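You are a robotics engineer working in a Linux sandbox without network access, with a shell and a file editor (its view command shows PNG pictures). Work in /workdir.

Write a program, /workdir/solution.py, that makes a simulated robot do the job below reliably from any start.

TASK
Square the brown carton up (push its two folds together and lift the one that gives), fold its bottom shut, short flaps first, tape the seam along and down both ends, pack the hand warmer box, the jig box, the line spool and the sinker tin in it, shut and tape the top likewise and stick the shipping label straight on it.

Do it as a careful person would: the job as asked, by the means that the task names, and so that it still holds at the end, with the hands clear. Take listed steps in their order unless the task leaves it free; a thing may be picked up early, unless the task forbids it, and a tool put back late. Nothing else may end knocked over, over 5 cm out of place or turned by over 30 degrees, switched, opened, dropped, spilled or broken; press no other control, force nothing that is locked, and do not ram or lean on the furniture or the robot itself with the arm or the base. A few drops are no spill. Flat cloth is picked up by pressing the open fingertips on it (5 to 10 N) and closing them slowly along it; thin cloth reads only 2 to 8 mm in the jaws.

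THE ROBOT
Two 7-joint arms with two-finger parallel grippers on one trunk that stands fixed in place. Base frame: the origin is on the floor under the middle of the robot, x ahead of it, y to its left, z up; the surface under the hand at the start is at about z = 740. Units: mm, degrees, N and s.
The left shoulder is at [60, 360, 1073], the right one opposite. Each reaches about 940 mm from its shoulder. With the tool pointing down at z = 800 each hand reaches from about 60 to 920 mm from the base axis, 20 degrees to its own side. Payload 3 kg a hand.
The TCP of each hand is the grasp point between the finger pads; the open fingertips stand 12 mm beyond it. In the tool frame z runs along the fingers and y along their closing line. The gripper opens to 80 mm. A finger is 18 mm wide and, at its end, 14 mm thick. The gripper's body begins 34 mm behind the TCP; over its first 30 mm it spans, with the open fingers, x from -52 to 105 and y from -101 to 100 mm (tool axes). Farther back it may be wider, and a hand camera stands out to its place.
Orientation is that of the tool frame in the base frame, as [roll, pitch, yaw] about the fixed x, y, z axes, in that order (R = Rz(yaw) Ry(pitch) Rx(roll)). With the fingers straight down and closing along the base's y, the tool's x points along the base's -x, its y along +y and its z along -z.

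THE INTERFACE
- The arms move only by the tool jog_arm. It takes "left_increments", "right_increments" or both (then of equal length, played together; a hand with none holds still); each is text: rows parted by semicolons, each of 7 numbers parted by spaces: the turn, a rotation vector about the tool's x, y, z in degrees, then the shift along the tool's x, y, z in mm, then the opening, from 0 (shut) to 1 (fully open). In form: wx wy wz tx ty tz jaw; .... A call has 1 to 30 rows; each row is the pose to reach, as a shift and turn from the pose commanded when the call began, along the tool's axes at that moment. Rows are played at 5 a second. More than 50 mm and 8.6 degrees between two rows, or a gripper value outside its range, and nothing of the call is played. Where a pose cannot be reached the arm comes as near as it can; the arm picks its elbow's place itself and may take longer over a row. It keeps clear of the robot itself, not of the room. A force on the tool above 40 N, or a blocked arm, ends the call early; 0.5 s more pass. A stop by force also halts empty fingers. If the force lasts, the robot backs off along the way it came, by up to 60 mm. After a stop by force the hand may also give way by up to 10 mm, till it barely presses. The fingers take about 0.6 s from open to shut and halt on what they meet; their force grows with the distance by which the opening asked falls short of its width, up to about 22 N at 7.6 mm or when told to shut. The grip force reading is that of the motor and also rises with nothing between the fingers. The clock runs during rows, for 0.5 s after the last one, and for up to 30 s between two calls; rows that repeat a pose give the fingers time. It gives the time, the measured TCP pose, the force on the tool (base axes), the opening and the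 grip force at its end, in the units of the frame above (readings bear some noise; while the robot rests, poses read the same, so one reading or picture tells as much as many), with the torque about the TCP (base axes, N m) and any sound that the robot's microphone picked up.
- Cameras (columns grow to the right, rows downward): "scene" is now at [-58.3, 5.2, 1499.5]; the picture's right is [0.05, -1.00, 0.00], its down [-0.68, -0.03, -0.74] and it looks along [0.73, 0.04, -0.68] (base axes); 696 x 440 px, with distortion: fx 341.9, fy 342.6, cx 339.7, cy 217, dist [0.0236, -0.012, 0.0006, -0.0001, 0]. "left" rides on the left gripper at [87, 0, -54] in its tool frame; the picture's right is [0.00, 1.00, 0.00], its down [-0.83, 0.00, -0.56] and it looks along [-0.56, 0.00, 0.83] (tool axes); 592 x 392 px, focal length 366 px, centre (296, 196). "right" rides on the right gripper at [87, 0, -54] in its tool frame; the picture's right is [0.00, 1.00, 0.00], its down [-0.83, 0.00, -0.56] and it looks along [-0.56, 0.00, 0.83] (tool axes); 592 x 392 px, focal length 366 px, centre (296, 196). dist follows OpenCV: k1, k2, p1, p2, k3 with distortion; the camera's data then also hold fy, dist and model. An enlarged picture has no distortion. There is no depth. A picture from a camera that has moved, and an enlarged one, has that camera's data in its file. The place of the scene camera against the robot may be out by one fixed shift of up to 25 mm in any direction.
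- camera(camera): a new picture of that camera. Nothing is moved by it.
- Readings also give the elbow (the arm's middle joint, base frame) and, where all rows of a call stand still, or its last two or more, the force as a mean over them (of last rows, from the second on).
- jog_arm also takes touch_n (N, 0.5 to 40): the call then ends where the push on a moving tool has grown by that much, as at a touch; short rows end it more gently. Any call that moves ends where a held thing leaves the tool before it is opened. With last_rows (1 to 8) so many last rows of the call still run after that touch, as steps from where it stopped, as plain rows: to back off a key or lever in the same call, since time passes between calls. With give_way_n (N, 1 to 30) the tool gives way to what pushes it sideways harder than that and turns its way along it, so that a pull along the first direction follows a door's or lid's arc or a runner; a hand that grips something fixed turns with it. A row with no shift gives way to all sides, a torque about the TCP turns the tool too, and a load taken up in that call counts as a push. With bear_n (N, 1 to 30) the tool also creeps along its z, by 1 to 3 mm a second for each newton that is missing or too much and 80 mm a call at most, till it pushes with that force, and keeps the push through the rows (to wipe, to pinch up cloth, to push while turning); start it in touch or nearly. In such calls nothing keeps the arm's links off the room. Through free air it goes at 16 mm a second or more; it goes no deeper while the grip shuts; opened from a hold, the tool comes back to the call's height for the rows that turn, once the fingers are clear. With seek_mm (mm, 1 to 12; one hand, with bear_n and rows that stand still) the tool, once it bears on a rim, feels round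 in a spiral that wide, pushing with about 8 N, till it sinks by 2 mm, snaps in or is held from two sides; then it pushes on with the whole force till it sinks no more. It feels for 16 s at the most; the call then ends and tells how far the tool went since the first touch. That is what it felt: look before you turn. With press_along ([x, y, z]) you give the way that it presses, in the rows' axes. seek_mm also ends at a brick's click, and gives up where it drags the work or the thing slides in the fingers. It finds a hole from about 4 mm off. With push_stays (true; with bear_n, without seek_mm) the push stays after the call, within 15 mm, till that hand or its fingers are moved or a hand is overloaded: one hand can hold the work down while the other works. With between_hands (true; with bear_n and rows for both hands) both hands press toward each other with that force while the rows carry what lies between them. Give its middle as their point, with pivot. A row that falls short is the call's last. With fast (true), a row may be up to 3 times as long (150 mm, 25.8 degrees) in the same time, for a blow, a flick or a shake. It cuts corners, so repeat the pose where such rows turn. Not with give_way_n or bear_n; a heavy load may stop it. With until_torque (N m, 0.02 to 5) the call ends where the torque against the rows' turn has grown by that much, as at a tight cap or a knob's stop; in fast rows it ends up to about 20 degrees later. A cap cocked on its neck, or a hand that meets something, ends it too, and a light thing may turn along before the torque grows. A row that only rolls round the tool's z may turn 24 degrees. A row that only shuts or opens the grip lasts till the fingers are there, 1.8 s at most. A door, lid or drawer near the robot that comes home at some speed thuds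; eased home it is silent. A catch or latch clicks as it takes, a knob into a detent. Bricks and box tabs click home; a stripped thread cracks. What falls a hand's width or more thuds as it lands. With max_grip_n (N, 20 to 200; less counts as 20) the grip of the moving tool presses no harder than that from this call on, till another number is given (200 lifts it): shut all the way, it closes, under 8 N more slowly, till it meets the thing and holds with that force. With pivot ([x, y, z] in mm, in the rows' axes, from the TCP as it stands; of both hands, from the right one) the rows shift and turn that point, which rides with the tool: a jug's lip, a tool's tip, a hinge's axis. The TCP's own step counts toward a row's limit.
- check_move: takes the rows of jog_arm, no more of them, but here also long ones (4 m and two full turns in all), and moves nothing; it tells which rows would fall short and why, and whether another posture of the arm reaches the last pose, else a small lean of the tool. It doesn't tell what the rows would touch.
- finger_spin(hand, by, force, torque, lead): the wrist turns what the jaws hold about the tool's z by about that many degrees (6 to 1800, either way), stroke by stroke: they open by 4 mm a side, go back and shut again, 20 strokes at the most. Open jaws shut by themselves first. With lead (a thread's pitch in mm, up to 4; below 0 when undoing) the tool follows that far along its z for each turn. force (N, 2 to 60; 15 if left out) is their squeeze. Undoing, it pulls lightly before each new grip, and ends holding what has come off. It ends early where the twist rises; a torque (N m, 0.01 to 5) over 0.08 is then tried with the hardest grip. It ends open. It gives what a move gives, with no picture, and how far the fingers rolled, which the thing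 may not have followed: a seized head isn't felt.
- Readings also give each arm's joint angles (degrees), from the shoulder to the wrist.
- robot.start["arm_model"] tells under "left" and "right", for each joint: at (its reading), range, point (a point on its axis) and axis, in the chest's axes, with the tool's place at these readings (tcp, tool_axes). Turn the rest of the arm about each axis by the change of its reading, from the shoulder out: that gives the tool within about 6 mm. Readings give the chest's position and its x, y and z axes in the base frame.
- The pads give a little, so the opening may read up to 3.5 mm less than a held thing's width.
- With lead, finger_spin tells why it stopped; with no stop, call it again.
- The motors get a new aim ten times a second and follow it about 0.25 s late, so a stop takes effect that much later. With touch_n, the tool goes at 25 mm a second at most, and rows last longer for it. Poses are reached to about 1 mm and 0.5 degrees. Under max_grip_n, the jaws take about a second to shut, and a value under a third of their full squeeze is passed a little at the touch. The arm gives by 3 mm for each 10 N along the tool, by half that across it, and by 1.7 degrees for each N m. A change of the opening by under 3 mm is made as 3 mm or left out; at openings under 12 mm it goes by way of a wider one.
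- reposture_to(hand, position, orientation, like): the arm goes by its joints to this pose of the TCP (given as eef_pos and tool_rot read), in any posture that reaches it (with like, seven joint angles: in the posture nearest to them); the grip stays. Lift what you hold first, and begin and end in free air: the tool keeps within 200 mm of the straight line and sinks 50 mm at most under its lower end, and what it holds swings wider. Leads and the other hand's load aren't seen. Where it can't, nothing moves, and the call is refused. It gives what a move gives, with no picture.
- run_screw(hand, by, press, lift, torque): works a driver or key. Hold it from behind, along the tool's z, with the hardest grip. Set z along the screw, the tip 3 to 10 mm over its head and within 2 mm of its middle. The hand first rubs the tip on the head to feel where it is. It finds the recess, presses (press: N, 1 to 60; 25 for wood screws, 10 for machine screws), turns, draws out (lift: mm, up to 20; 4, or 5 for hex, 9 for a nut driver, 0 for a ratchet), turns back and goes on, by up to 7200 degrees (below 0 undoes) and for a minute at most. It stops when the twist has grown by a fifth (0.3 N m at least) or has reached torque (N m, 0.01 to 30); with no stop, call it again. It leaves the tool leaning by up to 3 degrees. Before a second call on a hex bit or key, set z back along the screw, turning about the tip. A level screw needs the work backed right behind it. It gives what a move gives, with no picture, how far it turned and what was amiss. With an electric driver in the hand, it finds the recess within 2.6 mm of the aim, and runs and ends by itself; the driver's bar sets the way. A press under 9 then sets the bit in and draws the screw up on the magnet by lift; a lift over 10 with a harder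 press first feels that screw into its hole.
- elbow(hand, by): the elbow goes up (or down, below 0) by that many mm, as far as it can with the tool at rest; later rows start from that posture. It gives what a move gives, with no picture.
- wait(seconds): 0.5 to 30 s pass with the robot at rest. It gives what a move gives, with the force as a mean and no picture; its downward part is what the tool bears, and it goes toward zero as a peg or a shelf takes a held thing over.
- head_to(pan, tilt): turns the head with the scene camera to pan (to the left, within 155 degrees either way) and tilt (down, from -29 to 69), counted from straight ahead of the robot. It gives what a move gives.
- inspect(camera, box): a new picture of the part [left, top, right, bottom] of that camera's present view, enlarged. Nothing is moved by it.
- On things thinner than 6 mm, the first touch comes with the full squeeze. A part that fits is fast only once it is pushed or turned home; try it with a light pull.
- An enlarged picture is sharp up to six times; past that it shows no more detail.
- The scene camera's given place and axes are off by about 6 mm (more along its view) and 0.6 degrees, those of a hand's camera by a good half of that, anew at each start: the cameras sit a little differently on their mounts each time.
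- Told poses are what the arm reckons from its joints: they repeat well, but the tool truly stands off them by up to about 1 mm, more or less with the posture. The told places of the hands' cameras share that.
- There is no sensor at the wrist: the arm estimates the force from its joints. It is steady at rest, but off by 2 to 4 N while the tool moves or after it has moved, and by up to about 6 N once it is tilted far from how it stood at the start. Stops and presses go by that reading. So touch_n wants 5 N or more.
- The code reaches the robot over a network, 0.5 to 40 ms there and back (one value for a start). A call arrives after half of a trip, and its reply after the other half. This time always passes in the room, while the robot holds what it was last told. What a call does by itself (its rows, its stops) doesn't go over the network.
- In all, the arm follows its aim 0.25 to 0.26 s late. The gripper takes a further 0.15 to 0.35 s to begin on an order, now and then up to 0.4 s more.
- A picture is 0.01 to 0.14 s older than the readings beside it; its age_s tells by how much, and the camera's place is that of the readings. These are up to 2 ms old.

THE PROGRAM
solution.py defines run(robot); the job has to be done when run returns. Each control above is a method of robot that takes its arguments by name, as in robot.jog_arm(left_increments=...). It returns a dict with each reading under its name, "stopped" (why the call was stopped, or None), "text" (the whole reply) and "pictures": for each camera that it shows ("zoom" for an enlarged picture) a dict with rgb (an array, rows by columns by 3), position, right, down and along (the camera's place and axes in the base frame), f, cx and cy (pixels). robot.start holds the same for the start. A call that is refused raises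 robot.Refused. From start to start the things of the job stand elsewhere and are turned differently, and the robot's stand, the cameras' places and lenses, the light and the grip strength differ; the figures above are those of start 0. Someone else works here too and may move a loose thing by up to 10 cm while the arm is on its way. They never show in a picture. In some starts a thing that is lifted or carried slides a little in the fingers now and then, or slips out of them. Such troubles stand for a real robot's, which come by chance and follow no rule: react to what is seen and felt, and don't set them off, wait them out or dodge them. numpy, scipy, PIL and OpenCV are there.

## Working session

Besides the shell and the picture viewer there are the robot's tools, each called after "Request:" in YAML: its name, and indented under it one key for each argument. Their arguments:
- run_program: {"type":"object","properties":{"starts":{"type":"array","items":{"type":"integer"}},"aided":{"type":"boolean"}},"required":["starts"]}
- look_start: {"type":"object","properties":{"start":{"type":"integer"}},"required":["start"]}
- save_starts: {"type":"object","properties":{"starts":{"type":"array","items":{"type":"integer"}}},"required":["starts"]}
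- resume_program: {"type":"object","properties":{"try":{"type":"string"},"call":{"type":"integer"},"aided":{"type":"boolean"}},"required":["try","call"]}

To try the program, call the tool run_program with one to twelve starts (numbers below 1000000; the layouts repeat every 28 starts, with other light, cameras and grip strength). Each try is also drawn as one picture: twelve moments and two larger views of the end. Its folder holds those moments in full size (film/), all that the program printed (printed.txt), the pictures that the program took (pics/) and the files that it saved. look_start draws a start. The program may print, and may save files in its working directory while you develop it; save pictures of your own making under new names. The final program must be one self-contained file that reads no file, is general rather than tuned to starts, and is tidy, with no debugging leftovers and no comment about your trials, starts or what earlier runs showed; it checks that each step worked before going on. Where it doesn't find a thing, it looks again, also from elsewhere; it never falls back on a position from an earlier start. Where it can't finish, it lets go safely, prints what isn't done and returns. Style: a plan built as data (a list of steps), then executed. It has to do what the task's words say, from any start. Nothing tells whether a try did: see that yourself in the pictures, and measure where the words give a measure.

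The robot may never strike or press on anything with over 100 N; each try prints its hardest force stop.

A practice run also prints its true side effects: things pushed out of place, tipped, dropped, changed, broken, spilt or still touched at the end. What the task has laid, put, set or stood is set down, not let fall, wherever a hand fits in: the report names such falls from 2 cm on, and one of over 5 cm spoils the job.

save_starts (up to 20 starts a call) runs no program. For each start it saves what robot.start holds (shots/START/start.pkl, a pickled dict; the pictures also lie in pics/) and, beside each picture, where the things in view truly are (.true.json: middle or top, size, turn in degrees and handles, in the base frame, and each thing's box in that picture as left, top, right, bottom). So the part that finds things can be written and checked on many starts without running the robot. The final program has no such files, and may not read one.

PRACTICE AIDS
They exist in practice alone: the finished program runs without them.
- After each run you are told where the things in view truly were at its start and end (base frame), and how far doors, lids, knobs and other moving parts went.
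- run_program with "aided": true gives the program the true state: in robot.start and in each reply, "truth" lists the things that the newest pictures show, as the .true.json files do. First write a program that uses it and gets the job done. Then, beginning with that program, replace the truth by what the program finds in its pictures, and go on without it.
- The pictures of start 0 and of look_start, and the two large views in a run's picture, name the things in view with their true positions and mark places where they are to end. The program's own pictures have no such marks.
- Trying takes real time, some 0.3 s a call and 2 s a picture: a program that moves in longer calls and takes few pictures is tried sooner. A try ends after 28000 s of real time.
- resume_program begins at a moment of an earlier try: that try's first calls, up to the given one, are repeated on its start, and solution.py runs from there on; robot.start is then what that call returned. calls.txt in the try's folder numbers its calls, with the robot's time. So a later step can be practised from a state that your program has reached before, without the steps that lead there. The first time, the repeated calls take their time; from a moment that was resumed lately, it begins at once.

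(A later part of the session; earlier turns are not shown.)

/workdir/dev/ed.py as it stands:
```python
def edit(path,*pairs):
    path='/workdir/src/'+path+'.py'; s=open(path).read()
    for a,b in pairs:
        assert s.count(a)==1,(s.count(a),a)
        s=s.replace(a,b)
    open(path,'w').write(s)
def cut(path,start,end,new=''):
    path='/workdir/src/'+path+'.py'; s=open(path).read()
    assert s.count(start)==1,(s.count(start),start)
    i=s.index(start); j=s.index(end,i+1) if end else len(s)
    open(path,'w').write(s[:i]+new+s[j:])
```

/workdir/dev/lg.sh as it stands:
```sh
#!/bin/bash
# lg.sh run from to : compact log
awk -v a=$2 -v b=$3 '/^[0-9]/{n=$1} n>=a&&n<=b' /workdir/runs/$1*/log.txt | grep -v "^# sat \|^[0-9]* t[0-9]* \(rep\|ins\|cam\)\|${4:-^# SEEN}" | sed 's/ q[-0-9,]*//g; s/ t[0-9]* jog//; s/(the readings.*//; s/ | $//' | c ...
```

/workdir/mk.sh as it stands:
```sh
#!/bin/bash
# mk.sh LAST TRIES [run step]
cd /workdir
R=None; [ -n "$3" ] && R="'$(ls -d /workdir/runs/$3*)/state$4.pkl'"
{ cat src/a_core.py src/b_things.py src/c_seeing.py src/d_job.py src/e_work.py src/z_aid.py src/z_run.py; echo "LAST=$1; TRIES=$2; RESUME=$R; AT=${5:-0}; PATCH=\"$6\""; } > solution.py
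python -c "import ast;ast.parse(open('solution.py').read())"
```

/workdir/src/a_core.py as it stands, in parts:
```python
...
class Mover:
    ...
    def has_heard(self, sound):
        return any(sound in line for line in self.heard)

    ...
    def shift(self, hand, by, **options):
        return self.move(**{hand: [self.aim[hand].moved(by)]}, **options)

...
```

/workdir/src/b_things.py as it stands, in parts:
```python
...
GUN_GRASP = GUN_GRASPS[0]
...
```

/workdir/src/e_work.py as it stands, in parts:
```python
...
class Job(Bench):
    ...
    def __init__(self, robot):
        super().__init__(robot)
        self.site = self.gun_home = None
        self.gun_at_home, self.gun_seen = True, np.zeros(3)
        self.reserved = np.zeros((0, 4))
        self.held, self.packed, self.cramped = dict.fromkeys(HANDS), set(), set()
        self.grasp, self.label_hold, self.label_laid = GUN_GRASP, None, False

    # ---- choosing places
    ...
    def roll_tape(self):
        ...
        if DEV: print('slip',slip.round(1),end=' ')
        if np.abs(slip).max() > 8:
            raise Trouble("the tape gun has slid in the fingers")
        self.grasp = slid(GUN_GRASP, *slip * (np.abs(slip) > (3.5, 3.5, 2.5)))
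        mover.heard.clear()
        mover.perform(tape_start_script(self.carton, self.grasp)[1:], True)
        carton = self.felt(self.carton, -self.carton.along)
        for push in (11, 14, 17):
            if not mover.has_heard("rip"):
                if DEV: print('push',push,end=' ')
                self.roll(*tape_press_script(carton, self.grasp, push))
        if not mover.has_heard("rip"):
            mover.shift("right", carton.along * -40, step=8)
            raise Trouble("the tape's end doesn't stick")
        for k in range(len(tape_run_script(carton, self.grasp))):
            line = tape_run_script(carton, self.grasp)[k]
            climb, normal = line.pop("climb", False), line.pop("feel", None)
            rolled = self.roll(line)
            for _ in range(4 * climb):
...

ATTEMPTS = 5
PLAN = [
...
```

Request:
resume_program:
  try: "074_start9"
  call: 561
  aided: true

```text
start 9: the program ran to its end; ended at 1122 s after 126 calls; force stops 1, the hardest at 40 N; side effects: hand warmer box was let fall 2 cm into its place; jig box was let fall 2 cm into its place; line spool was let fall 3 cm into its place; sinker tin was let fall 2 cm into its place; picture: runs/075_start9/film.png
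truly, at the start (base frame, mm): brown carton middle [650.0, -175.0, 742.0], turned -90.0 degrees; hand warmer box middle [673.0, 60.0, 757.0], turned -105.0 degrees; brown carton inside top [605.0, -175.0, 818.0], turned -90.0 degrees; jig box middle [550.0, 235.0, 753.0], turned 85.0 degrees; line spool middle [563.0, 113.0, 752.0], turned 64.0 degrees; sinker tin middle [751.0, 188.0, 754.0], turned -66.0 degrees; shipping label middle [809.0, 31.0, 815.0], turned -112.0 degrees; brown carton back bottom flap middle [561.0, -325.0, 751.0], turned to 0.0 degrees (shut 90.0, open 0.0); brown carton back wall middle [650.0, -325.0, 751.0], turned to 178.0 degrees (shut 90.0, open 0.0); brown carton right bottom flap middle [565.0, -350.0, 744.0], turned to -0.0 degrees (shut 90.0, open 0.0); brown carton front bottom flap middle [561.0, -175.0, 742.0], turned to 0.0 degrees (shut 90.0, open 0.0); brown carton left bottom flap middle [565.0, -150.0, 748.0], turned to 0.0 degrees (shut 90.0, open 0.0); brown carton left wall middle [650.0, -150.0, 748.0], turned to 2.0 degrees (shut 90.0, open 0.0); brown carton back top flap middle [739.0, -325.0, 751.0], turned to 0.0 degrees (shut 90.0, open 0.0); brown carton front top flap middle [739.0, -175.0, 742.0], turned to 0.0 degrees (shut 90.0, open 0.0); brown carton left top flap middle [735.0, -150.0, 748.0], turned to 0.0 degrees (shut 90.0, open 0.0)
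truly, at the end (base frame, mm): brown carton middle [666.0, -19.0, 792.0], turned -62.0 degrees; hand warmer box middle [582.0, 7.0, 764.0], turned 47.0 degrees; brown carton inside top [598.0, -55.0, 748.0], turned -62.0 degrees; jig box middle [615.0, -113.0, 760.0], turned 46.0 degrees; line spool middle [557.0, -69.0, 758.0], turned 123.0 degrees; sinker tin middle [642.0, -36.0, 759.0], turned -131.0 degrees; shipping label middle [809.0, 31.0, 815.0], turned -112.0 degrees; blue tape gun middle [720.0, -518.0, 769.0], turned 117.0 degrees; leaflet middle [975.0, -376.0, 873.0], turned -83.0 degrees
truly, parts that move: brown carton back bottom flap turns from 90 (shut) to 0 (open) degrees: 0 at the start, -2.9 to 90.3 on the way, 90 at the end; brown carton back wall turns from 90 (shut) to 0 (open) degrees: 178 at the start, 45 to 178 on the way, 90.2 at the end; brown carton right bottom flap turns from 90 (shut) to 0 (open) degrees: -0 at the start, -0 to 140.7 on the way, 89.7 at the end; brown carton front bottom flap turns from 90 (shut) to 0 (open) degrees: 0 at the start, 0 to 90.3 on the way, 90 at the end; brown carton left bottom flap turns from 90 (shut) to 0 (open) degrees: 0 at the start, 0 to 136.9 on the way, 89.7 at the end; brown carton left wall turns from 90 (shut) to 0 (open) degrees: 2 at the start, 2 to 135.1 on the way, 89.8 at the end; brown carton back top flap turns from 90 (shut) to 0 (open) degrees: 0 at the start, -87.8 to 90.3 on the way, 53.2 at the end; brown carton front top flap turns from 90 (shut) to 0 (open) degrees: 0 at the start, -85.4 to 90.3 on the way, 53.2 at the end
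rests 6450/0.63/0.24 15469/0.87/0.00 9180/0.67/0.20 11527/0.75/0.12 rests 14172/0.91/0.02 11437/0.76/0.12 11890/0.80/0.07 12134/0.77/0.10 slip [-0.2 -0.2  5.2] 1.2 push 11 push 14 push 17   TROUBLE #648 tape the top the tape's end doesn't stick
  TROUBLE #662 tape the top stopped (right hand): the held thing left the tool; the commanded pose is now the measured one
rests 13309/0.90/0.00 12350/0.80/0.07 6879/0.63/0.26 10567/0.77/0.12   TROUBLE #687 tape the top stopped in row 4 (right hand): the held thing left the tool; the commanded pose is now the measured one
```

```bash
cd /workdir; dev/lg.sh 075_start9 562 690 "^# fit\|^# SEEN" | cut -c1-190 | awk '!/^[0-9]/ || 1' | tail -62; ls runs/075_start9/pics | grep png | tr '\n' ' '
```

```text
#   C 616 -37 109 90 53 89 53 89 err [-1.1  1.1] 0.2 in=617,-39,748/-71
577 l4 r4 | L 466,383,1198 F-2,-1,1 g60 R 545,-578,1051 F-0,-0,-2 g60
587 l3 r3 | L 570,97,819 F-2,0,1 g60 R 663,-172,814 F0,1,-3 g60
588 l3 r3 | L 575,82,819 F-1,1,1 g60 R 658,-157,814 F1,0,-3 g60
589 l6 r6 | L 580,73,818 F-6,14,1 g60 R 656,-149,815 F5,-12,-4 g60
# MOVED hand warmer box 584.0 6.0 764.0 47.0
# MOVED jig box 616.0 -114.0 760.0 46.0
# MOVED line spool 559.0 -70.0 758.0 123.0
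# MOVED sinker tin 644.0 -38.0 759.0 -131.0
590 l8 r8 | L 538,42,818 F-7,13,1 g60 R 646,-166,815 F8,-11,-4 g60
591 l4 r4 | L 527,58,819 F-1,-0,2 g60 R 653,-179,814 F-0,2,-4 g60
592 l3 r3 | L 521,71,918 F-2,1,0 g60 R 660,-192,914 F3,1,-5 g60
#   C 598 -53 118 91 51 92 43 93 err [-1.3  1.5] -0.2 in=599,-55,748/-62
600 r4 | L 466,383,1198 F-2,-1,0 g60 R 467,-463,1198 F1,-0,-2 g80
604 r2 | L 466,383,1198 F-2,-0,2 g60 R 727,-589,848 F0,-0,1 g80
605 r4 | L 466,383,1198 F-2,-0,2 g60 R 726,-590,848 F0,0,0 g50
# MOVED blue tape gun 675.0 -586.0 793.0 44.0
606 r18 | L 466,383,1198 F-1,0,1 g60 R 677,-530,839 F0,1,-0 g50
# MOVED blue tape gun 672.0 -582.0 786.0 45.0
607 r4 | L 466,383,1198 F-1,0,2 g60 R 676,-530,840 F0,2,4 g80
# MOVED blue tape gun 673.0 -581.0 769.0 48.0
608 r7 | L 466,383,1198 F-1,0,1 g60 R 646,-513,875 F2,0,2 g80
609 r3 | L 466,382,1198 F-1,0,1 g60 R 640,-510,972 F0,0,1 g80
620 r4 | L 466,383,1198 F-2,-1,2 g60 R 556,-576,1051 F1,1,-2 g48
623 r5 | L 466,383,1198 F-1,1,2 g60 R 655,-630,818 F-1,1,1 g48
625 r1 | L 466,383,1198 F-1,-0,1 g60 R 655,-631,777 F-0,0,1 g48
626 r4 | L 466,383,1198 F-1,-0,1 g60 R 654,-630,777 F-2,0,2 g22
628 r4 | L 466,382,1198 F-1,-1,2 g60 R 655,-631,807 F-0,0,-4 g22
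629 r4 | L 466,383,1198 F-2,0,1 g60 R 654,-630,908 F-0,-0,-4 g22
630 l4 r4 | L 466,382,1198 F-2,0,2 g48 R 655,-631,907 F0,-0,-4 g22
641 l6 | L 568,3,871 F-1,-1,8 g48 R 673,-214,1009 F-1,-1,-2 g22
642 l5 | L 568,4,858 F-3,3,19 g47 R 673,-214,1010 F-2,-1,-1 g22
643 r2 | L 568,4,858 F-4,3,19 g47 R 660,-189,990 F-0,-1,-2 g22
644 r7 | L 568,4,858 F-4,4,19 g47 R 650,-168,990 F3,-6,-2 g22
645 r5 | L 568,4,858 F-4,4,19 g47 R 648,-165,992 F4,-6,-1 g22
646 r5 | L 568,4,858 F-4,4,19 g47 R 646,-162,992 F5,-6,-1 g22
647 r5 | L 568,4,858 F-4,4,20 g47 R 645,-159,992 F4,-7,-2 g22
648 r5 | L 568,4,858 F-4,4,19 g47 R 661,-190,991 F0,2,-2 g22
# TROUBLE the tape's end doesn't stick
649 r9 | L 568,4,858 F-3,3,19 g47 R 636,-202,1134 F0,1,-3 g22
650 l9 | L 564,12,1009 F-1,0,0 g48 R 637,-202,1134 F-1,0,-2 g22
#   C 599 -55 118 92 45 93 53 91 err [1.1 0. ] 0.3 in=598,-55,748/-62
# TROUBLE stopped (right hand): the held thing left the tool; the commanded pose is now the measured one
# MOVED blue tape gun 710.0 -516.0 769.0 119.0
663 r4 | L 466,383,1198 F-2,0,1 g48 R 624,-535,1022 F-1,-1,1 g40
#   C 598 -53 118 91 53 94 53 93 err [-0.7  2.1] -0.1 in=598,-55,748/-62
679 r4 | L 466,383,1198 F-1,-1,1 g48 R 701,-518,1051 F1,0,-1 g48
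682 r5 | L 466,383,1198 F-1,0,2 g48 R 750,-550,817 F1,1,-3 g48
684 r1 | L 466,383,1198 F-1,-1,2 g48 R 748,-550,777 F1,-1,-2 g48
685 r4 | L 466,383,1198 F-1,-1,2 g48 R 748,-549,777 F1,-0,-2 g22
687 r4 | L 466,383,1198 F-2,-1,1 g48 R 750,-550,807 F2,-0,-4 g0 | stopped in row 4 (right hand): the held thing left the tool; the commanded pose is now the measured one
# TROUBLE stopped in row 4 (right hand): the held thing left the tool; the commanded pose is now the measured one
619_zoom.png 620_zoom.png 621_zoom.png 622_zoom.png 623_zoom.png 625_right.png 629_right.png 637_zoom.png 638_zoom.png 639_zoom.png 651_zoom.png 652_zoom.png 653_zoom.png 667_zoom.png 670_right.png 673_right.png 676_right.png 678_right.png 681_right.png 693_zoom.png 694_zoom.png 695_right.png 711_zoom.png 712_zoom.png 713_zoom.png 714_zoom.png 722_zoom.png 723_zoom.png 724_zoom.png 725_zoom.png 726_zoom.png 729_right.png 734_right.png 737_right.png 739_right.png 742_right.png 
```

View /workdir/runs/075_start9/film.png

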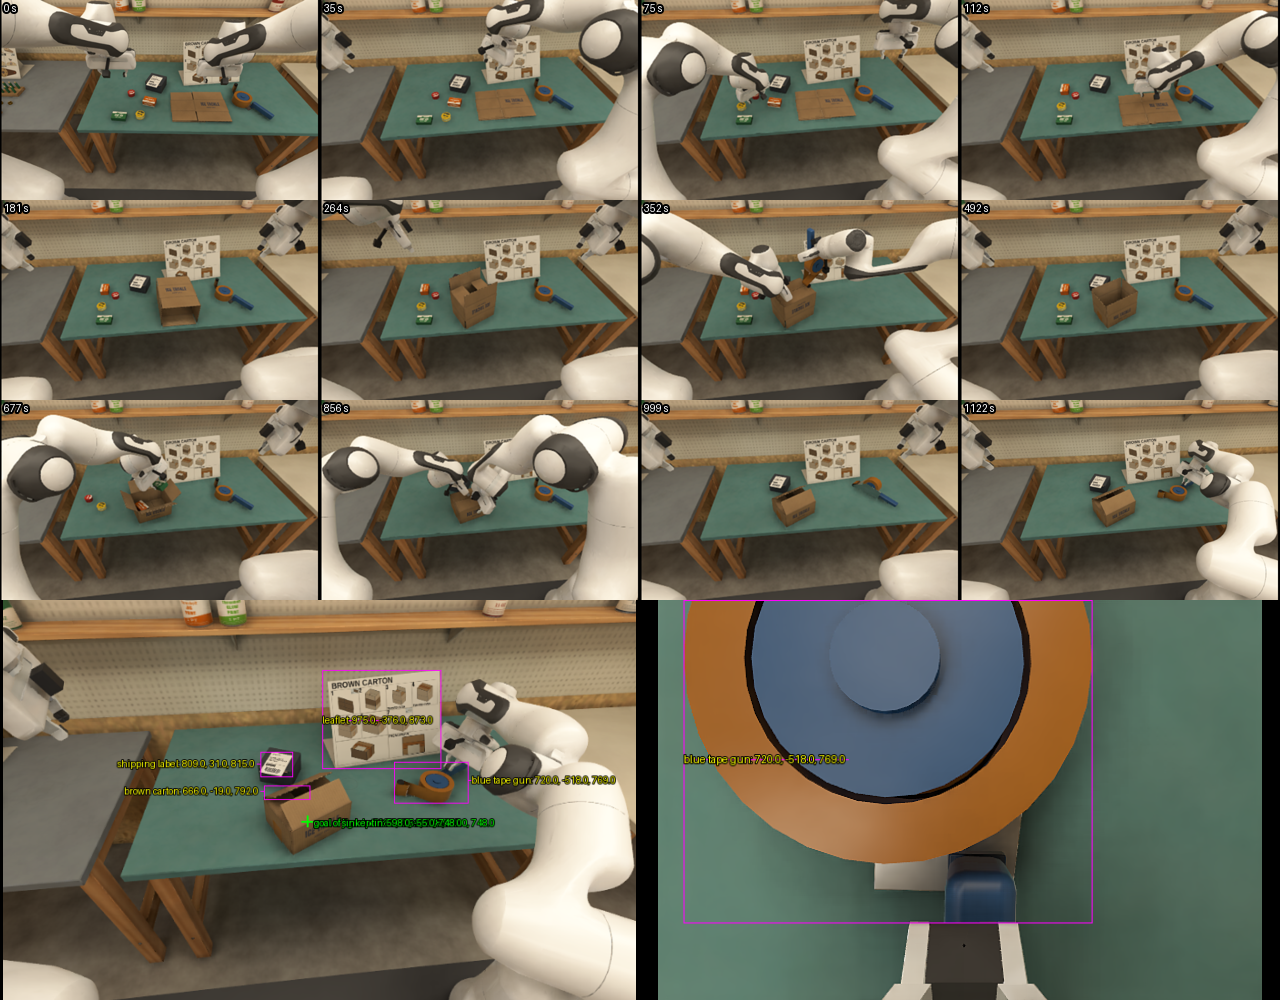

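```bash
cd /workdir; for r in 074_start10 074_start12 065_start0; do echo $r; awk '/STEP 17/{f=1} f' runs/$r/log.txt | grep " jog " | grep -A4 -m1 " r7 " | sed 's/ q[-0-9,]*//g; s/ t[0-9]* jog//' | cut -c1-130; done; python - <<'E'
from PIL import Image
d='/workdir/runs/075_start9/pics/'
fs=['678_right.png','681_right.png','695_right.png','693_zoom.png']
W=Image.new('RGB',(1184,784))
for k,f in enumerate(fs): W.paste(Image.open(d+f).convert('RGB').resize((592,392)),(592*(k%2),392*(k//2)))
W.save('pics/m.png')
E
```

```text
074_start10
597 r7 | L 566,1,858 F-3,1,20 g47 R 636,-176,990 F3,-4,-4 g22 | heard: rip
598 r8 | L 566,1,858 F-3,1,21 g48 R 635,-174,1027 F2,-1,-5 g22 | heard: rip
599 r11 | L 566,1,858 F-2,0,20 g48 R 626,-155,1049 F1,0,5 g22 | heard: rip
600 r3 | L 566,1,858 F-2,0,20 g48 R 622,-146,1049 F1,0,6 g22 | heard: rip
601 r8 | L 566,1,858 F-3,1,20 g48 R 649,-208,1012 F1,3,5 g22 | heard: rip
074_start12
505 r7 | L 606,-5,858 F-2,2,18 g47 R 690,-176,990 F4,-5,-3 g22 | heard: rip
506 r8 | L 606,-5,858 F-3,2,18 g47 R 688,-173,1028 F5,-3,-3 g23 | heard: rip
507 r11 | L 606,-5,858 F-2,1,18 g47 R 679,-157,1047 F3,-1,-1 g22 | heard: rip
508 r3 | L 606,-5,858 F-2,1,18 g47 R 673,-147,1047 F2,-2,0 g22 | 
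509 r8 | L 606,-5,858 F-2,2,18 g47 R 706,-207,1010 F1,-0,4 g22 | heard: rip, rip
065_start0
509 r7 | L 629,-0,858 F-4,2,17 g47 R 717,-169,991 F-2,-3,-2 g22 | 
510 r8 | L 629,-0,858 F-4,2,18 g47 R 716,-168,1027 F-2,-2,-3 g22 | heard: rip
511 r11 | L 629,-0,858 F-2,1,16 g47 R 705,-149,1047 F-3,-0,2 g22 | heard: rip
512 r3 | L 629,-0,858 F-3,2,17 g47 R 699,-140,1047 F-2,0,4 g22 | heard: rip
513 r8 | L 629,-0,858 F-4,2,18 g47 R 734,-200,1009 F-2,0,3 g22 | heard: rip
```

View /workdir/pics/m.png

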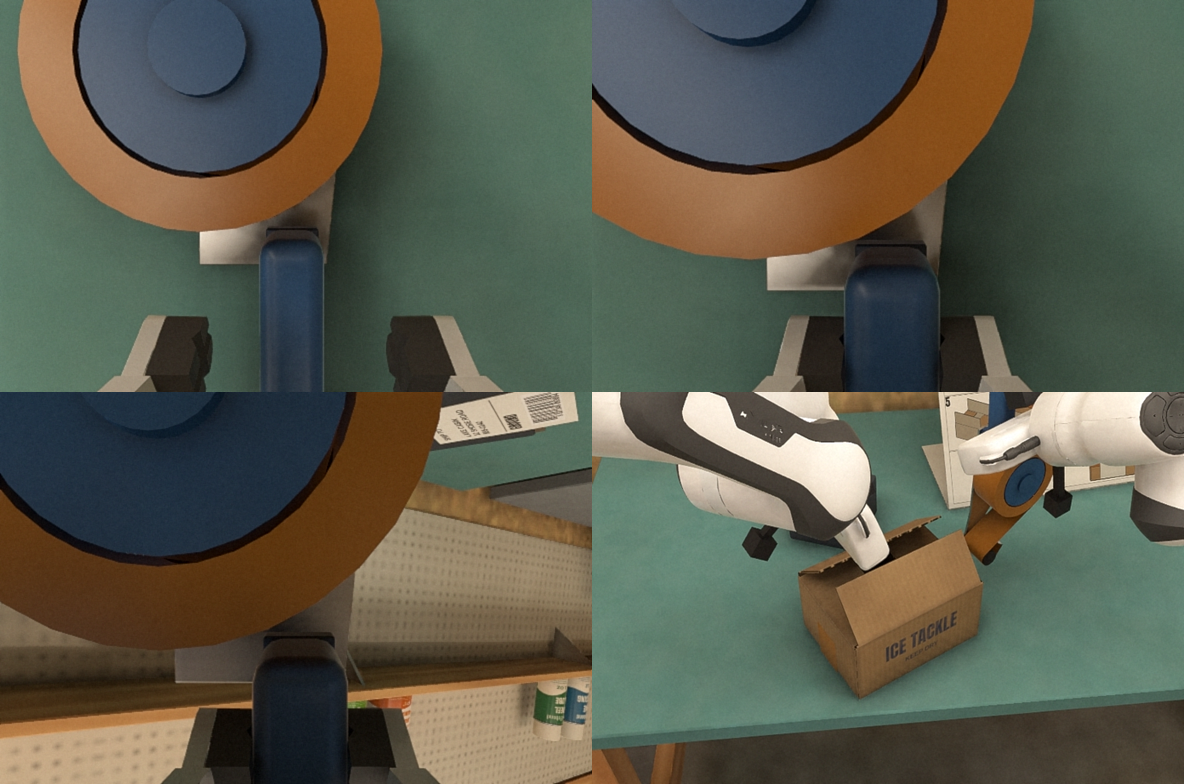

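```bash
cd /workdir; for r in 070 071 072 073; do echo $r; cut -c1-500 runs/${r}_*/printed.txt; done; grep -ho "slip \[[^]]*\] [-0-9.]* \(push [0-9]* \)*" runs/06[4-9]*/printed.txt runs/07*/printed.txt | tr '\n' ';'; grep -n " r7 \| r5 " runs/070*/log.txt | sed 's/ q[-0-9,]*//g' | cut -c1-150 | tail -8
```

```text
070
rests 14019/0.91/0.01 7756/0.68/0.17 10731/0.54/0.05 12833/0.79/0.04 rests 12171/0.85/0.01 10967/0.78/0.08 8678/0.60/0.17 9124/0.71/0.13   TROUBLE #638 tape the top stopped (right hand): the held thing left the tool; the commanded pose is now the measured one
rests 14331/0.92/0.01 11826/0.77/0.11 5582/0.61/0.24 12012/0.76/0.10 slip [ 2.6 -0.2 -3.9] -0.3 0.4 -0.5 -0.9 -0.7 -8.5 -0.1 off - -   TROUBLE #723 tape the top there is no tape on the seam at -90, the seam at -70, the seam at -50, the seam at -30, the seam at -10, the seam at 10, the seam at 30, the seam at 50, the seam at 70, the seam at 90, the left end, the right end
slip [ 1.5 -1.  -3.1] 0.2 0.7 -0.6 -0.7 -0.2 -8.5 0.1 off -2/48 -2/47 17@571 snap; 
071
[-38.84497689   1.44697082 -21.91515575]
  TROUBLE #677 tape the top the tape gun isn't in the fingers
rests 15008/0.94/0.00 11366/0.76/0.11 6101/0.51/0.21 12500/0.78/0.10 slip [ 1.1 -0.2 -2.3] -0.1 0.2 -0.6 -0.6 -0.5 -8.5 -0.3 off -2/47 -2/48 17@668 snap; 
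072
True
 #489 L 600,175,1192 F-2,1,-1 g47.8 R 598,165,1019 F4,1,-1 g21.8
 #500 L 600,175,1192 F0,1,0 g47.8 R 664,-578,950 F-1,0,0 g47.8
rests 1440/0.44/0.31 269/0.18/0.12 -77/0.30/0.25 4836/0.58/0.22 rests 3249/0.42/0.15 3614/0.39/0.09 -2659/0.24/0.31 -1222/0.21/0.22 rests 1181/0.44/0.32 4925/0.38/0.07 1804/0.31/0.16 4441/0.56/0.22 rests 1440/0.44/0.31 283/0.18/0.12 65/0.31/0.25 4967/0.59/0.22 rests 1258/0.44/0.32 803/0.28/0.17 -929/0.10/0.11 11607/0.72/0.02 rests 1421/0.44/0.31 213/0.18/0.12 -158/0.30/0.25 4805/0.58/0.22 rests 3269/0.42/0.15 3645/0.39/0.09 -2590/0.24/0.31 -1246/0.21/0.22 rests 1196/0.44/0.32 4950/0.39/0.07 1831
  TROUBLE #666 tape the top the poses are out of reach
  TROUBLE #670 tape the top the poses are out of reach
073
rests 2012/0.31/0.14 4941/0.36/0.05 -84/0.30/0.25 12438/0.76/0.00 slip [-0.7  0.4  1. ] -0.2 -1.0 -0.3 -0.2 -0.1 -7.0 -0.3 off -0/48 -0/48 17@500 snap; 
slip [0.  0.2 1.8] -1.3 ;slip [ 0.  -0.1  2.2] -0.7 ;slip [ 1.   0.2 -0.7] -0.1 ;slip [0.4 0.2 0.5] -0.7 ;slip [ 0.4 -0.4 -1.1] 0.8 ;slip [ 0.4 -0.1  0. ] 1.1 ;slip [ 0.9 -0.3 -0.3] 0.2 ;slip [ 1.3 -0.3 -1.1] 0.7 ;slip [ 0.6  0.  -1.2] 0.4 ;slip [-0.7 -0.5 -1.8] -0.1 ;slip [ 0.3 -0.5 -2.3] -0.5 ;slip [ 2.5  0.3 -2.2] 1.3 ;slip [ 2.  -0.2 -3.9] 0.9 ;slip [ 1.   0.4 -1.4] 1.5 ;slip [ 0.8  0.2 -0.2] -0.6 ;slip [ 1.7  0.1 -2. ] -1.0 ;slip [-0.1  0.3  0.5] 0.9 ;slip [-0.7  0.3  1.9] -0.2 ;slip [-0.1  0.5 -0.9] 1.4 ;slip [-0.1  0.7  2.2] 1.2 ;slip [ 0.2  0.  -1.6] -0.0 ;slip [ 0.5  0.2 -1.8] -0.3 ;slip [ 0.3  0.2 -2.7] -1.6 ;slip [ 0.1  0.3 -2.1] -0.8 ;slip [ 0.8  0.2 -2.8] -1.4 ;slip [ 0.4 -0.1 -2.1] -0.9 ;slip [-0.2  0.4 -3. ] -0.5 ;slip [ 0.9 -0.9 -1.9] -0.1 ;slip [-0.   0.3 -0.5] 0.3 ;slip [-1.1  0.6  2.1] -0.1 ;slip [ 0.3 -0.1 -1.8] -5.4 ;slip [ 2.6 -0.2 -3.9] -0.3 ;slip [ 1.5 -1.  -3.1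] 0.2 ;slip [ 1.1 -0.2 -2.3] -0.1 ;slip [-0.7  0.4  1. ] -0.2 ;slip [-0.4 -0.3 -1.7] 0.1 ;slip [-1.6  0.3  0.5] 0.0 ;slip [ 1.2 -0.1 -3.7] -1.1 ;slip [ 1.3 -0.2 -3.6] -0.3 ;slip [-0.   0.2  0.3] -0.3 ;slip [-0.4  0.3  0.6] -0.8 ;slip [ 0.6 -0.6 -1.6] 0.2 ;slip [ 0.1 -0.7 -1.1] -0.1 ;slip [ 0.7 -0.3 -1.1] 1.1 ;slip [ 0.9 -0.1 -1.2] 1.0 ;slip [-0.6  0.   0.5] 1.5 ;slip [-0.2 -0.2  5.2] 1.2 push 11 push 14 push 17 ;115:661 t1059 jog r5 | L 466,383,1198 F-0,1,-0 g48 R 786,-568,818 F1,2,0 g48 | 
136:680 t1083 jog r7 | L 604,1,859 F-4,2,16 g47 R 688,-170,991 F2,-3,-5 g22 | 
146:690 t1102 jog r7 | L 657,36,861 F-3,1,15 g0 R 673,-144,1012 F0,0,3 g22 | 
150:694 t1113 jog r7 | L 658,36,861 F-3,-0,15 g0 R 498,174,905 F-2,6,-6 g24 | 
216:736 t1178 jog r5 | L 466,383,1198 F-1,-1,-2 g40 R 783,-610,817 F-0,1,-2 g48 | 
239:757 t1205 jog r7 | L 612,-8,858 F-4,1,17 g47 R 720,-166,991 F4,-3,-5 g22 | heard: rip
249:767 t1224 jog r7 | L 660,34,861 F-3,1,15 g0 R 700,-140,1012 F1,0,1 g22 | heard: rip, rip
253:771 t1235 jog r7 | L 660,34,861 F-2,-1,15 g0 R 482,149,906 F-3,4,-6 g24 | heard: rip, snap, rip
```

```bash
cd /workdir; dev/lg.sh 070 676 760 "^# fit\|^# SEEN" | cut -c1-140 | sed 's/L [-0-9,]* F[-0-9,]* g[0-9]* //' | head -50; ./mk.sh 17 8 074_start9 17 648 "job.forget(GUN); job.gun_at_home=False; job.held['right']=GUN; job.mover.load['right']=gun_load(GUN_GRASP); job.mover.aim['right']=job.mover.aim['right'].opened(0.0); job.note_carton(job.form,(598,-54,118,90,53,88,53,88)); job.heading_for=job.carton"
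```

```text
677 l6 | R 713,-215,1010 F0,1,-6 g22
678 l5 | R 713,-215,1010 F0,1,-6 g22
679 r2 | R 699,-191,990 F-1,0,-5 g22
680 r7 | R 688,-170,991 F2,-3,-5 g22
681 r10 | R 687,-167,1027 F2,-1,-8 g22
682 r11 | R 677,-150,1049 F-0,-0,2 g22
683 r3 | R 671,-141,1049 F-0,-2,3 g22
684 r8 | R 705,-202,1013 F-1,-0,2 g22
685 r2 | R 700,-192,1012 F0,-1,2 g22
686 l4 | R 700,-192,1012 F-0,-1,2 g22
687 l13 | R 700,-192,1012 F-1,-1,2 g22
688 l3 | R 700,-192,1012 F-1,-1,2 g22
689 l6 | R 699,-192,1012 F-1,-0,2 g22
690 r7 | R 673,-144,1012 F0,0,3 g22
691 r9 | R 638,-80,1011 F1,0,2 g22
692 r30 | R 498,176,942 F0,2,-7 g24
693 r1 | R 498,174,936 F-2,6,-6 g24
694 r7 | R 498,174,905 F-2,6,-6 g24
# MOVED jig box 676.0 -118.0 760.0 -127.0
695 r17 | R 531,112,969 F-5,7,-5 g23
696 r13 | R 540,96,976 F-1,6,-3 g22
697 r14 | R 548,82,984 F-4,8,-1 g22
698 r20 | R 506,162,954 F-0,0,-6 g22
699 l3 | R 506,162,953 F1,1,-6 g22
708 r4 | R 781,-612,808 F0,-0,-6 g22
709 r1 | R 780,-611,776 F-0,-2,-4 g22
710 r4 | R 781,-611,778 F0,-1,1 g48
# MOVED blue tape gun 814.0 -569.0 769.0 32.0
711 r3 | R 781,-612,816 F1,-0,-3 g48
712 r3 | R 781,-612,946 F0,-0,-1 g48
#   C 651 -61 127 89 55 90 57 90 err [ 1.1 -1.4] -0.3 
# TROUBLE there is no tape on the seam at -90, the seam at -70, the seam at -50, the seam at -30, the seam at -10, the seam at 10, the seam 
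724 l4 | R 759,-282,1001 F1,1,-0 g48
#   C 651 -60 127 89 55 91 57 93 err [ 0.8 -1.1] -0.1 
736 r5 | R 783,-610,817 F-0,1,-2 g48
738 r1 | R 783,-611,777 F-0,0,-2 g48
739 r4 | R 783,-610,777 F-1,0,-1 g22
741 r4 | R 783,-611,806 F-1,-0,-8 g22
742 r4 | R 782,-610,907 F-1,1,-5 g22
743 l4 r4 | R 783,-610,907 F-1,1,-5 g22
754 l6 | R 750,-206,1010 F-1,0,-7 g22
755 l5 | R 750,-206,1010 F-1,0,-7 g22
756 r2 | R 734,-185,990 F-0,-0,-6 g22
757 r7 | R 720,-166,991 F4,-3,-5 g22 | heard: rip
758 r10 | R 718,-163,1027 F-0,-1,-6 g22 | heard: rip
759 r11 | R 704,-148,1049 F0,-1,2 g22 | heard: rip
760 r3 | R 699,-140,1049 F-0,-0,3 g22 | heard: rip
```

Request:
resume_program:
  try: "075_start9"
  call: 648
  aided: true

```text
start 9: the program ran to its end; ended at 1370 s after 194 calls; force stops 0; side effects: hand warmer box was let fall 2 cm into its place; jig box was let fall 2 cm into its place; line spool was let fall 3 cm into its place; sinker tin was let fall 2 cm into its place; picture: runs/076_start9/film.png
truly, at the start (base frame, mm): brown carton middle [650.0, -175.0, 742.0], turned -90.0 degrees; hand warmer box middle [673.0, 60.0, 757.0], turned -105.0 degrees; brown carton inside top [605.0, -175.0, 818.0], turned -90.0 degrees; jig box middle [550.0, 235.0, 753.0], turned 85.0 degrees; line spool middle [563.0, 113.0, 752.0], turned 64.0 degrees; sinker tin middle [751.0, 188.0, 754.0], turned -66.0 degrees; shipping label middle [809.0, 31.0, 815.0], turned -112.0 degrees; brown carton back bottom flap middle [561.0, -325.0, 751.0], turned to 0.0 degrees (shut 90.0, open 0.0); brown carton back wall middle [650.0, -325.0, 751.0], turned to 178.0 degrees (shut 90.0, open 0.0); brown carton right bottom flap middle [565.0, -350.0, 744.0], turned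 to -0.0 degrees (shut 90.0, open 0.0); brown carton front bottom flap middle [561.0, -175.0, 742.0], turned to 0.0 degrees (shut 90.0, open 0.0); brown carton left bottom flap middle [565.0, -150.0, 748.0], turned to 0.0 degrees (shut 90.0, open 0.0); brown carton left wall middle [650.0, -150.0, 748.0], turned to 2.0 degrees (shut 90.0, open 0.0); brown carton back top flap middle [739.0, -325.0, 751.0], turned to 0.0 degrees (shut 90.0, open 0.0); brown carton front top flap middle [739.0, -175.0, 742.0], turned to 0.0 degrees (shut 90.0, open 0.0); brown carton left top flap middle [735.0, -150.0, 748.0], turned to 0.0 degrees (shut 90.0, open 0.0)
truly, at the end (base frame, mm): brown carton middle [649.0, 11.0, 792.0], turned -63.0 degrees; jig box middle [600.0, -85.0, 760.0], turned 44.0 degrees; shipping label middle [809.0, 31.0, 815.0], turned -112.0 degrees; brown carton right top flap middle [609.0, -81.0, 839.0], turned to 90.0 degrees (shut 90.0, open 0.0); brown carton right wall middle [627.0, -115.0, 792.0], turned to 89.7 degrees (shut 90.0, open 0.0); blue tape gun middle [710.0, -407.0, 769.0], turned 96.0 degrees; brown carton back top flap middle [546.0, -42.0, 843.0], turned to 90.1 degrees (shut 90.0, open 0.0); brown carton front top flap middle [615.0, -6.0, 843.0], turned to 90.3 degrees (shut 90.0, open 0.0); brown carton back wall middle [512.0, -59.0, 792.0], turned to 90.3 degrees (shut 90.0, open 0.0); brown carton left top flap middle [552.0, 33.0, 839.0], turned to 90.0 degrees (shut 90.0, open 0.0); leaflet middle [997.0, -377.0, 873.0], turned -87.0 degrees; label feeder middle [833.0, 22.0, 777.0], turned -112.0 degrees; brown carton left wall middle [534.0, 67.0, 792.0], turned to 89.7 degrees (shut 90.0, open 0.0)
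truly, parts that move: brown carton back bottom flap turns from 90 (shut) to 0 (open) degrees: 0 at the start, 0 to 0 on the way, 0 at the end; brown carton back wall turns from 90 (shut) to 0 (open) degrees: 178 at the start, 90.2 to 178 on the way, 90.3 at the end; brown carton right bottom flap turns from 90 (shut) to 0 (open) degrees: -0 at the start, -0 to -0 on the way, -0 at the end; brown carton front bottom flap turns from 90 (shut) to 0 (open) degrees: 0 at the start, 0 to 0 on the way, 0 at the end; brown carton left bottom flap turns from 90 (shut) to 0 (open) degrees: 0 at the start, 0 to 0 on the way, 0 at the end; brown carton left wall turns from 90 (shut) to 0 (open) degrees: 2 at the start, 2 to 89.8 on the way, 89.7 at the end; brown carton back top flap turns from 90 (shut) to 0 (open) degrees: 0 at the start, 0 to 90.3 on the way, 90.1 at the end; brown carton front top flap turns from 90 (shut) to 0 (open) degrees: 0 at the start, 0 to 90.3 on the way, 90.3 at the end
rests 13660/0.85/0.03 13980/0.85/0.02 12793/0.80/0.06 12391/0.81/0.04   TROUBLE #673 tape the top a hand ran into something
rests 13655/0.86/0.01 16552/0.90/0.01 17508/0.85/0.03 15063/0.87/0.03 rests 3609/0.45/0.13 3536/0.34/0.02 3960/0.38/0.04 10432/0.67/0.00   TROUBLE #724 tape the top stopped in row 4 (right hand): the held thing left the tool; the commanded pose is now the measured one
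rests 14445/0.93/0.01 13360/0.81/0.06 11740/0.76/0.14 12103/0.79/0.10 rests 13424/0.87/0.01 12211/0.83/0.06 10117/0.68/0.21 10388/0.77/0.11 slip [ 1.3 -0.3 -2.7] 1.6 0.3 -0.7 -0.5 0.1 -6.0 -0.1   TROUBLE #807 tape the top stopped (right hand): the held thing left the tool; the commanded pose is now the measured one
rests 14212/0.93/0.01 13328/0.82/0.07 11316/0.75/0.15 11680/0.78/0.10 off -0/48 -1/47 off -0/48 -1/47 17@648 snap, rip, snap thud;
```

```bash
cd /workdir; dev/lg.sh 076 648 724 "^# fit\|^# C" | cut -c1-150 | sed 's/L [-0-9,]* F[-0-9,]* g[0-9]* //' | head -48; grep -n "cam {'camera': '\(right\|left\)\|ins {'camera': '\(right\|left\)" runs/076*/log.txt | cut -d' ' -f1 | tr '\n' ' '; ls runs/076*/pics | grep "right.png\|left.png" | tr '\n' ' '
```

```text
649 r4 | R 660,-190,991 F-1,1,1 g40
650 l9 | R 661,-190,991 F-0,1,1 g40
#   C 578 -21 117 90 53 88 53 88 err [-1.2  1.5] -0.3 
# SEEN shipping label [-1.2  0.8  0. ] 0.7
# SEEN shipping label [-0.4  1.   0. ] 0.9
# SEEN tape gun [ 21.9  20.8 -20. ] -24.2
668 r4 | R 704,-217,1051 F1,0,-2 g0
673 r4 | R 799,-235,870 F0,-0,2 g0 | stopped in row 3 (right hand): the force on the tool changed by as much as was asked;
# TROUBLE a hand ran into something
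674 r4 | R 798,-235,870 F0,0,0 g40
#   C 578 -21 117 90 53 89 53 89 err [-1.5  1.6] -0.2 
# SEEN shipping label [-0.9  0.7  0. ] 0.4
# SEEN shipping label [-0.4  1.   0. ] 0.9
681 r4 | R 466,-463,1199 F2,0,-2 g0
684 r4 | R 831,-361,815 F-1,1,2 g0
685 r4 | R 831,-361,807 F-1,-0,8 g0
# MOVED blue tape gun 701.0 -279.0 789.0 100.0
686 r20 | R 712,-361,807 F3,1,6 g0
687 r3 | R 710,-361,819 F1,0,2 g0
688 r4 | R 667,-335,945 F-0,1,1 g0
# SEEN tape gun [13.4 14.9 14. ] -176.2
696 r4 | R 660,-302,1051 F0,-1,-1 g80
700 r3 | R 721,-295,817 F1,-1,-1 g80
# MOVED blue tape gun 709.0 -272.0 789.0 106.0
701 r4 | R 722,-295,817 F1,0,-2 g46
# MOVED blue tape gun 675.0 -282.0 795.0 117.0
702 r16 | R 665,-310,820 F2,-3,7 g46
# MOVED blue tape gun 675.0 -278.0 767.0 139.0
703 r4 | R 665,-310,821 F-1,0,4 g80
704 r7 | R 637,-329,853 F0,-0,1 g80
705 r3 | R 631,-333,950 F-0,-1,-0 g80
# SEEN tape gun [-1.   3.9  1. ] -0.4
716 r4 | R 668,-292,1051 F0,-1,-2 g48
# SEEN tape gun [0.4 4.3 1. ] -0.6
719 r5 | R 707,-325,815 F0,0,0 g48
# SEEN tape gun [0.4 4.3 1. ] -0.6
720 r1 | R 707,-325,775 F-1,-0,1 g48
721 r4 | R 707,-326,775 F-1,-1,0 g22
723 r4 | R 707,-326,805 F0,1,-4 g22
724 r4 | R 707,-326,905 F0,1,-1 g0 | stopped in row 4 (right hand): the held thing left the tool; the commanded pose is now
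# TROUBLE stopped in row 4 (right hand): the held thing left the tool; the commanded pose is now the measured one
# MOVED blue tape gun 837.0 -364.0 769.0 95.0
11:657 12:658 21:663 25:667 38:678 39:679 56:691 60:695 80:711 84:715 88:718 94:722 104:730 105:731 114:736 118:740 133:753 137:757 141:760 144:762 149:765 160:776 161:777 201:815 202:816 211:821 215:825 221:830 222:831 238:834 243:838 244:839 260:842 720_right.png 724_right.png 749_right.png 753_right.png 770_right.png 774_right.png 777_right.png 781_right.png 795_right.png 799_right.png 813_right.png 817_right.png 820_right.png 822_right.png 825_right.png 837_right.png 882_right.png 886_right.png 895_right.png 904_right.png 
```

```bash
cd /workdir; cat > /tmp/t4.py <<'E'
import re,glob,sys
from PIL import Image,ImageEnhance
def shot(run,call):
    d=glob.glob('/workdir/runs/%s*'%run)[0]
    L=[l for l in open(d+'/log.txt') if re.match(r'\d+ t\d+ (ins|cam)',l)]
    fs=sorted(glob.glob(d+'/pics/*.png'),key=lambda f:int(f.split('/')[-1].split('_')[0]))
    ks=[k for k,l in enumerate(L) if int(l.split()[0])<call and "ins {'camera': 'scene'" in l]
    return fs[ks[-1]-len(L)]
W=Image.new('RGB',(1200,800))
for n,(r,c) in enumerate([('075',641),('070',677),('070',754),('074_start10',594),('074_start12',502),('065_start0',506)]):
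    f=shot(r,c); i=Image.open(f).convert('RGB'); w,h=i.size; print(f,i.size)
    W.paste(ImageEnhance.Brightness(i.crop((int(w*.52),int(h*.08),int(w*.52+h*.42),int(h*.5))).resize((400,400),Image.LANCZOS)).enhance(1.5),(400*(n%3),400*(n//3)))
W.save('pics/m.png')
E
python /tmp/t4.py
```

```text
/workdir/runs/075_start9/pics/693_zoom.png (696, 441)
/workdir/runs/070_start4/pics/733_zoom.png (696, 441)
/workdir/runs/070_start4/pics/812_zoom.png (696, 441)
/workdir/runs/074_start10/pics/645_zoom.png (696, 441)
/workdir/runs/074_start12/pics/549_zoom.png (696, 441)
/workdir/runs/065_start0/pics/553_zoom.png (696, 441)
```

View /workdir/pics/m.png

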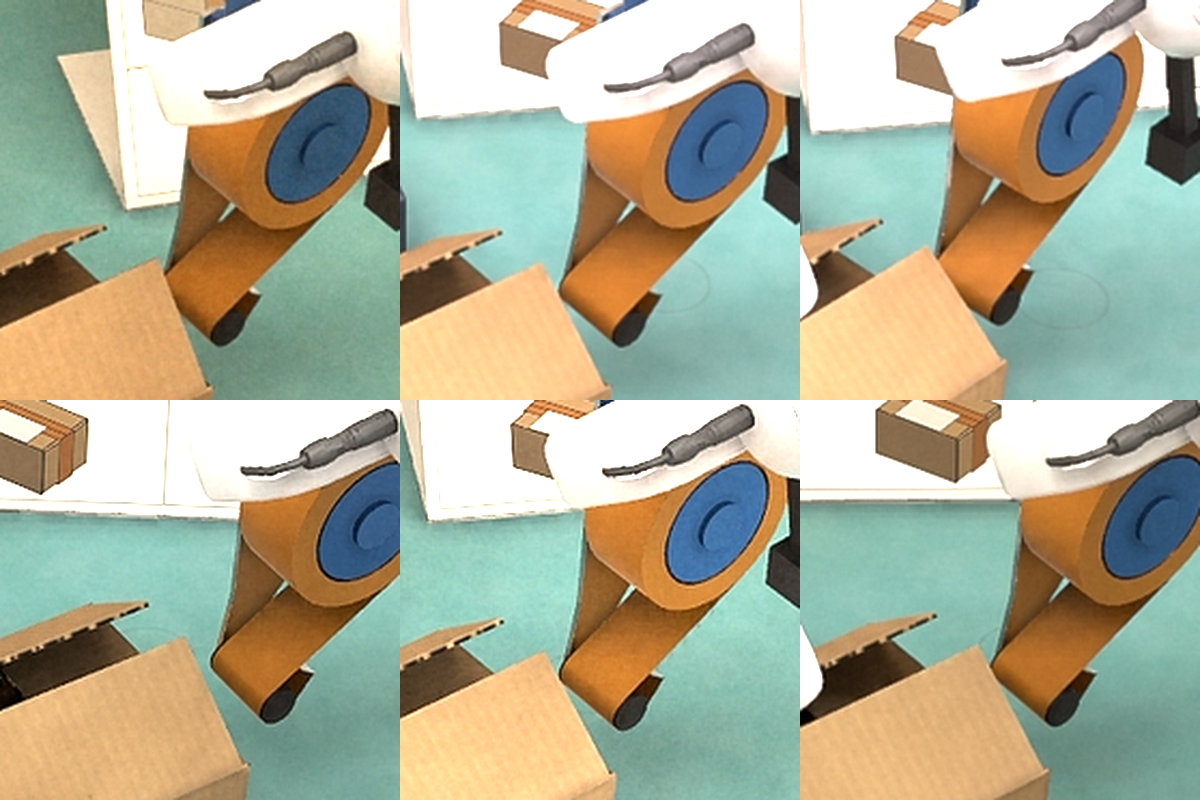

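```bash
cd /workdir; python - <<'E'
exec(open('dev/ed.py').read())
edit('e_work',
('''        if not mover.has_heard("rip"):
            mover.shift("right", carton.along * -40, step=8)
''','''        self.dry_start = not (mover.has_heard("rip") or self.dry_start)
        if self.dry_start:
            mover.shift("right", carton.along * -40, step=8)
'''),
('''        self.grasp, self.label_hold, self.label_laid = GUN_GRASP, None, False
''','''        self.grasp, self.dry_start = GUN_GRASP, False
        self.label_hold, self.label_laid = None, False
'''),
('ATTEMPTS = 5','ATTEMPTS = 8'))
E
./mk.sh 99 8
```

```text
(no output)
```

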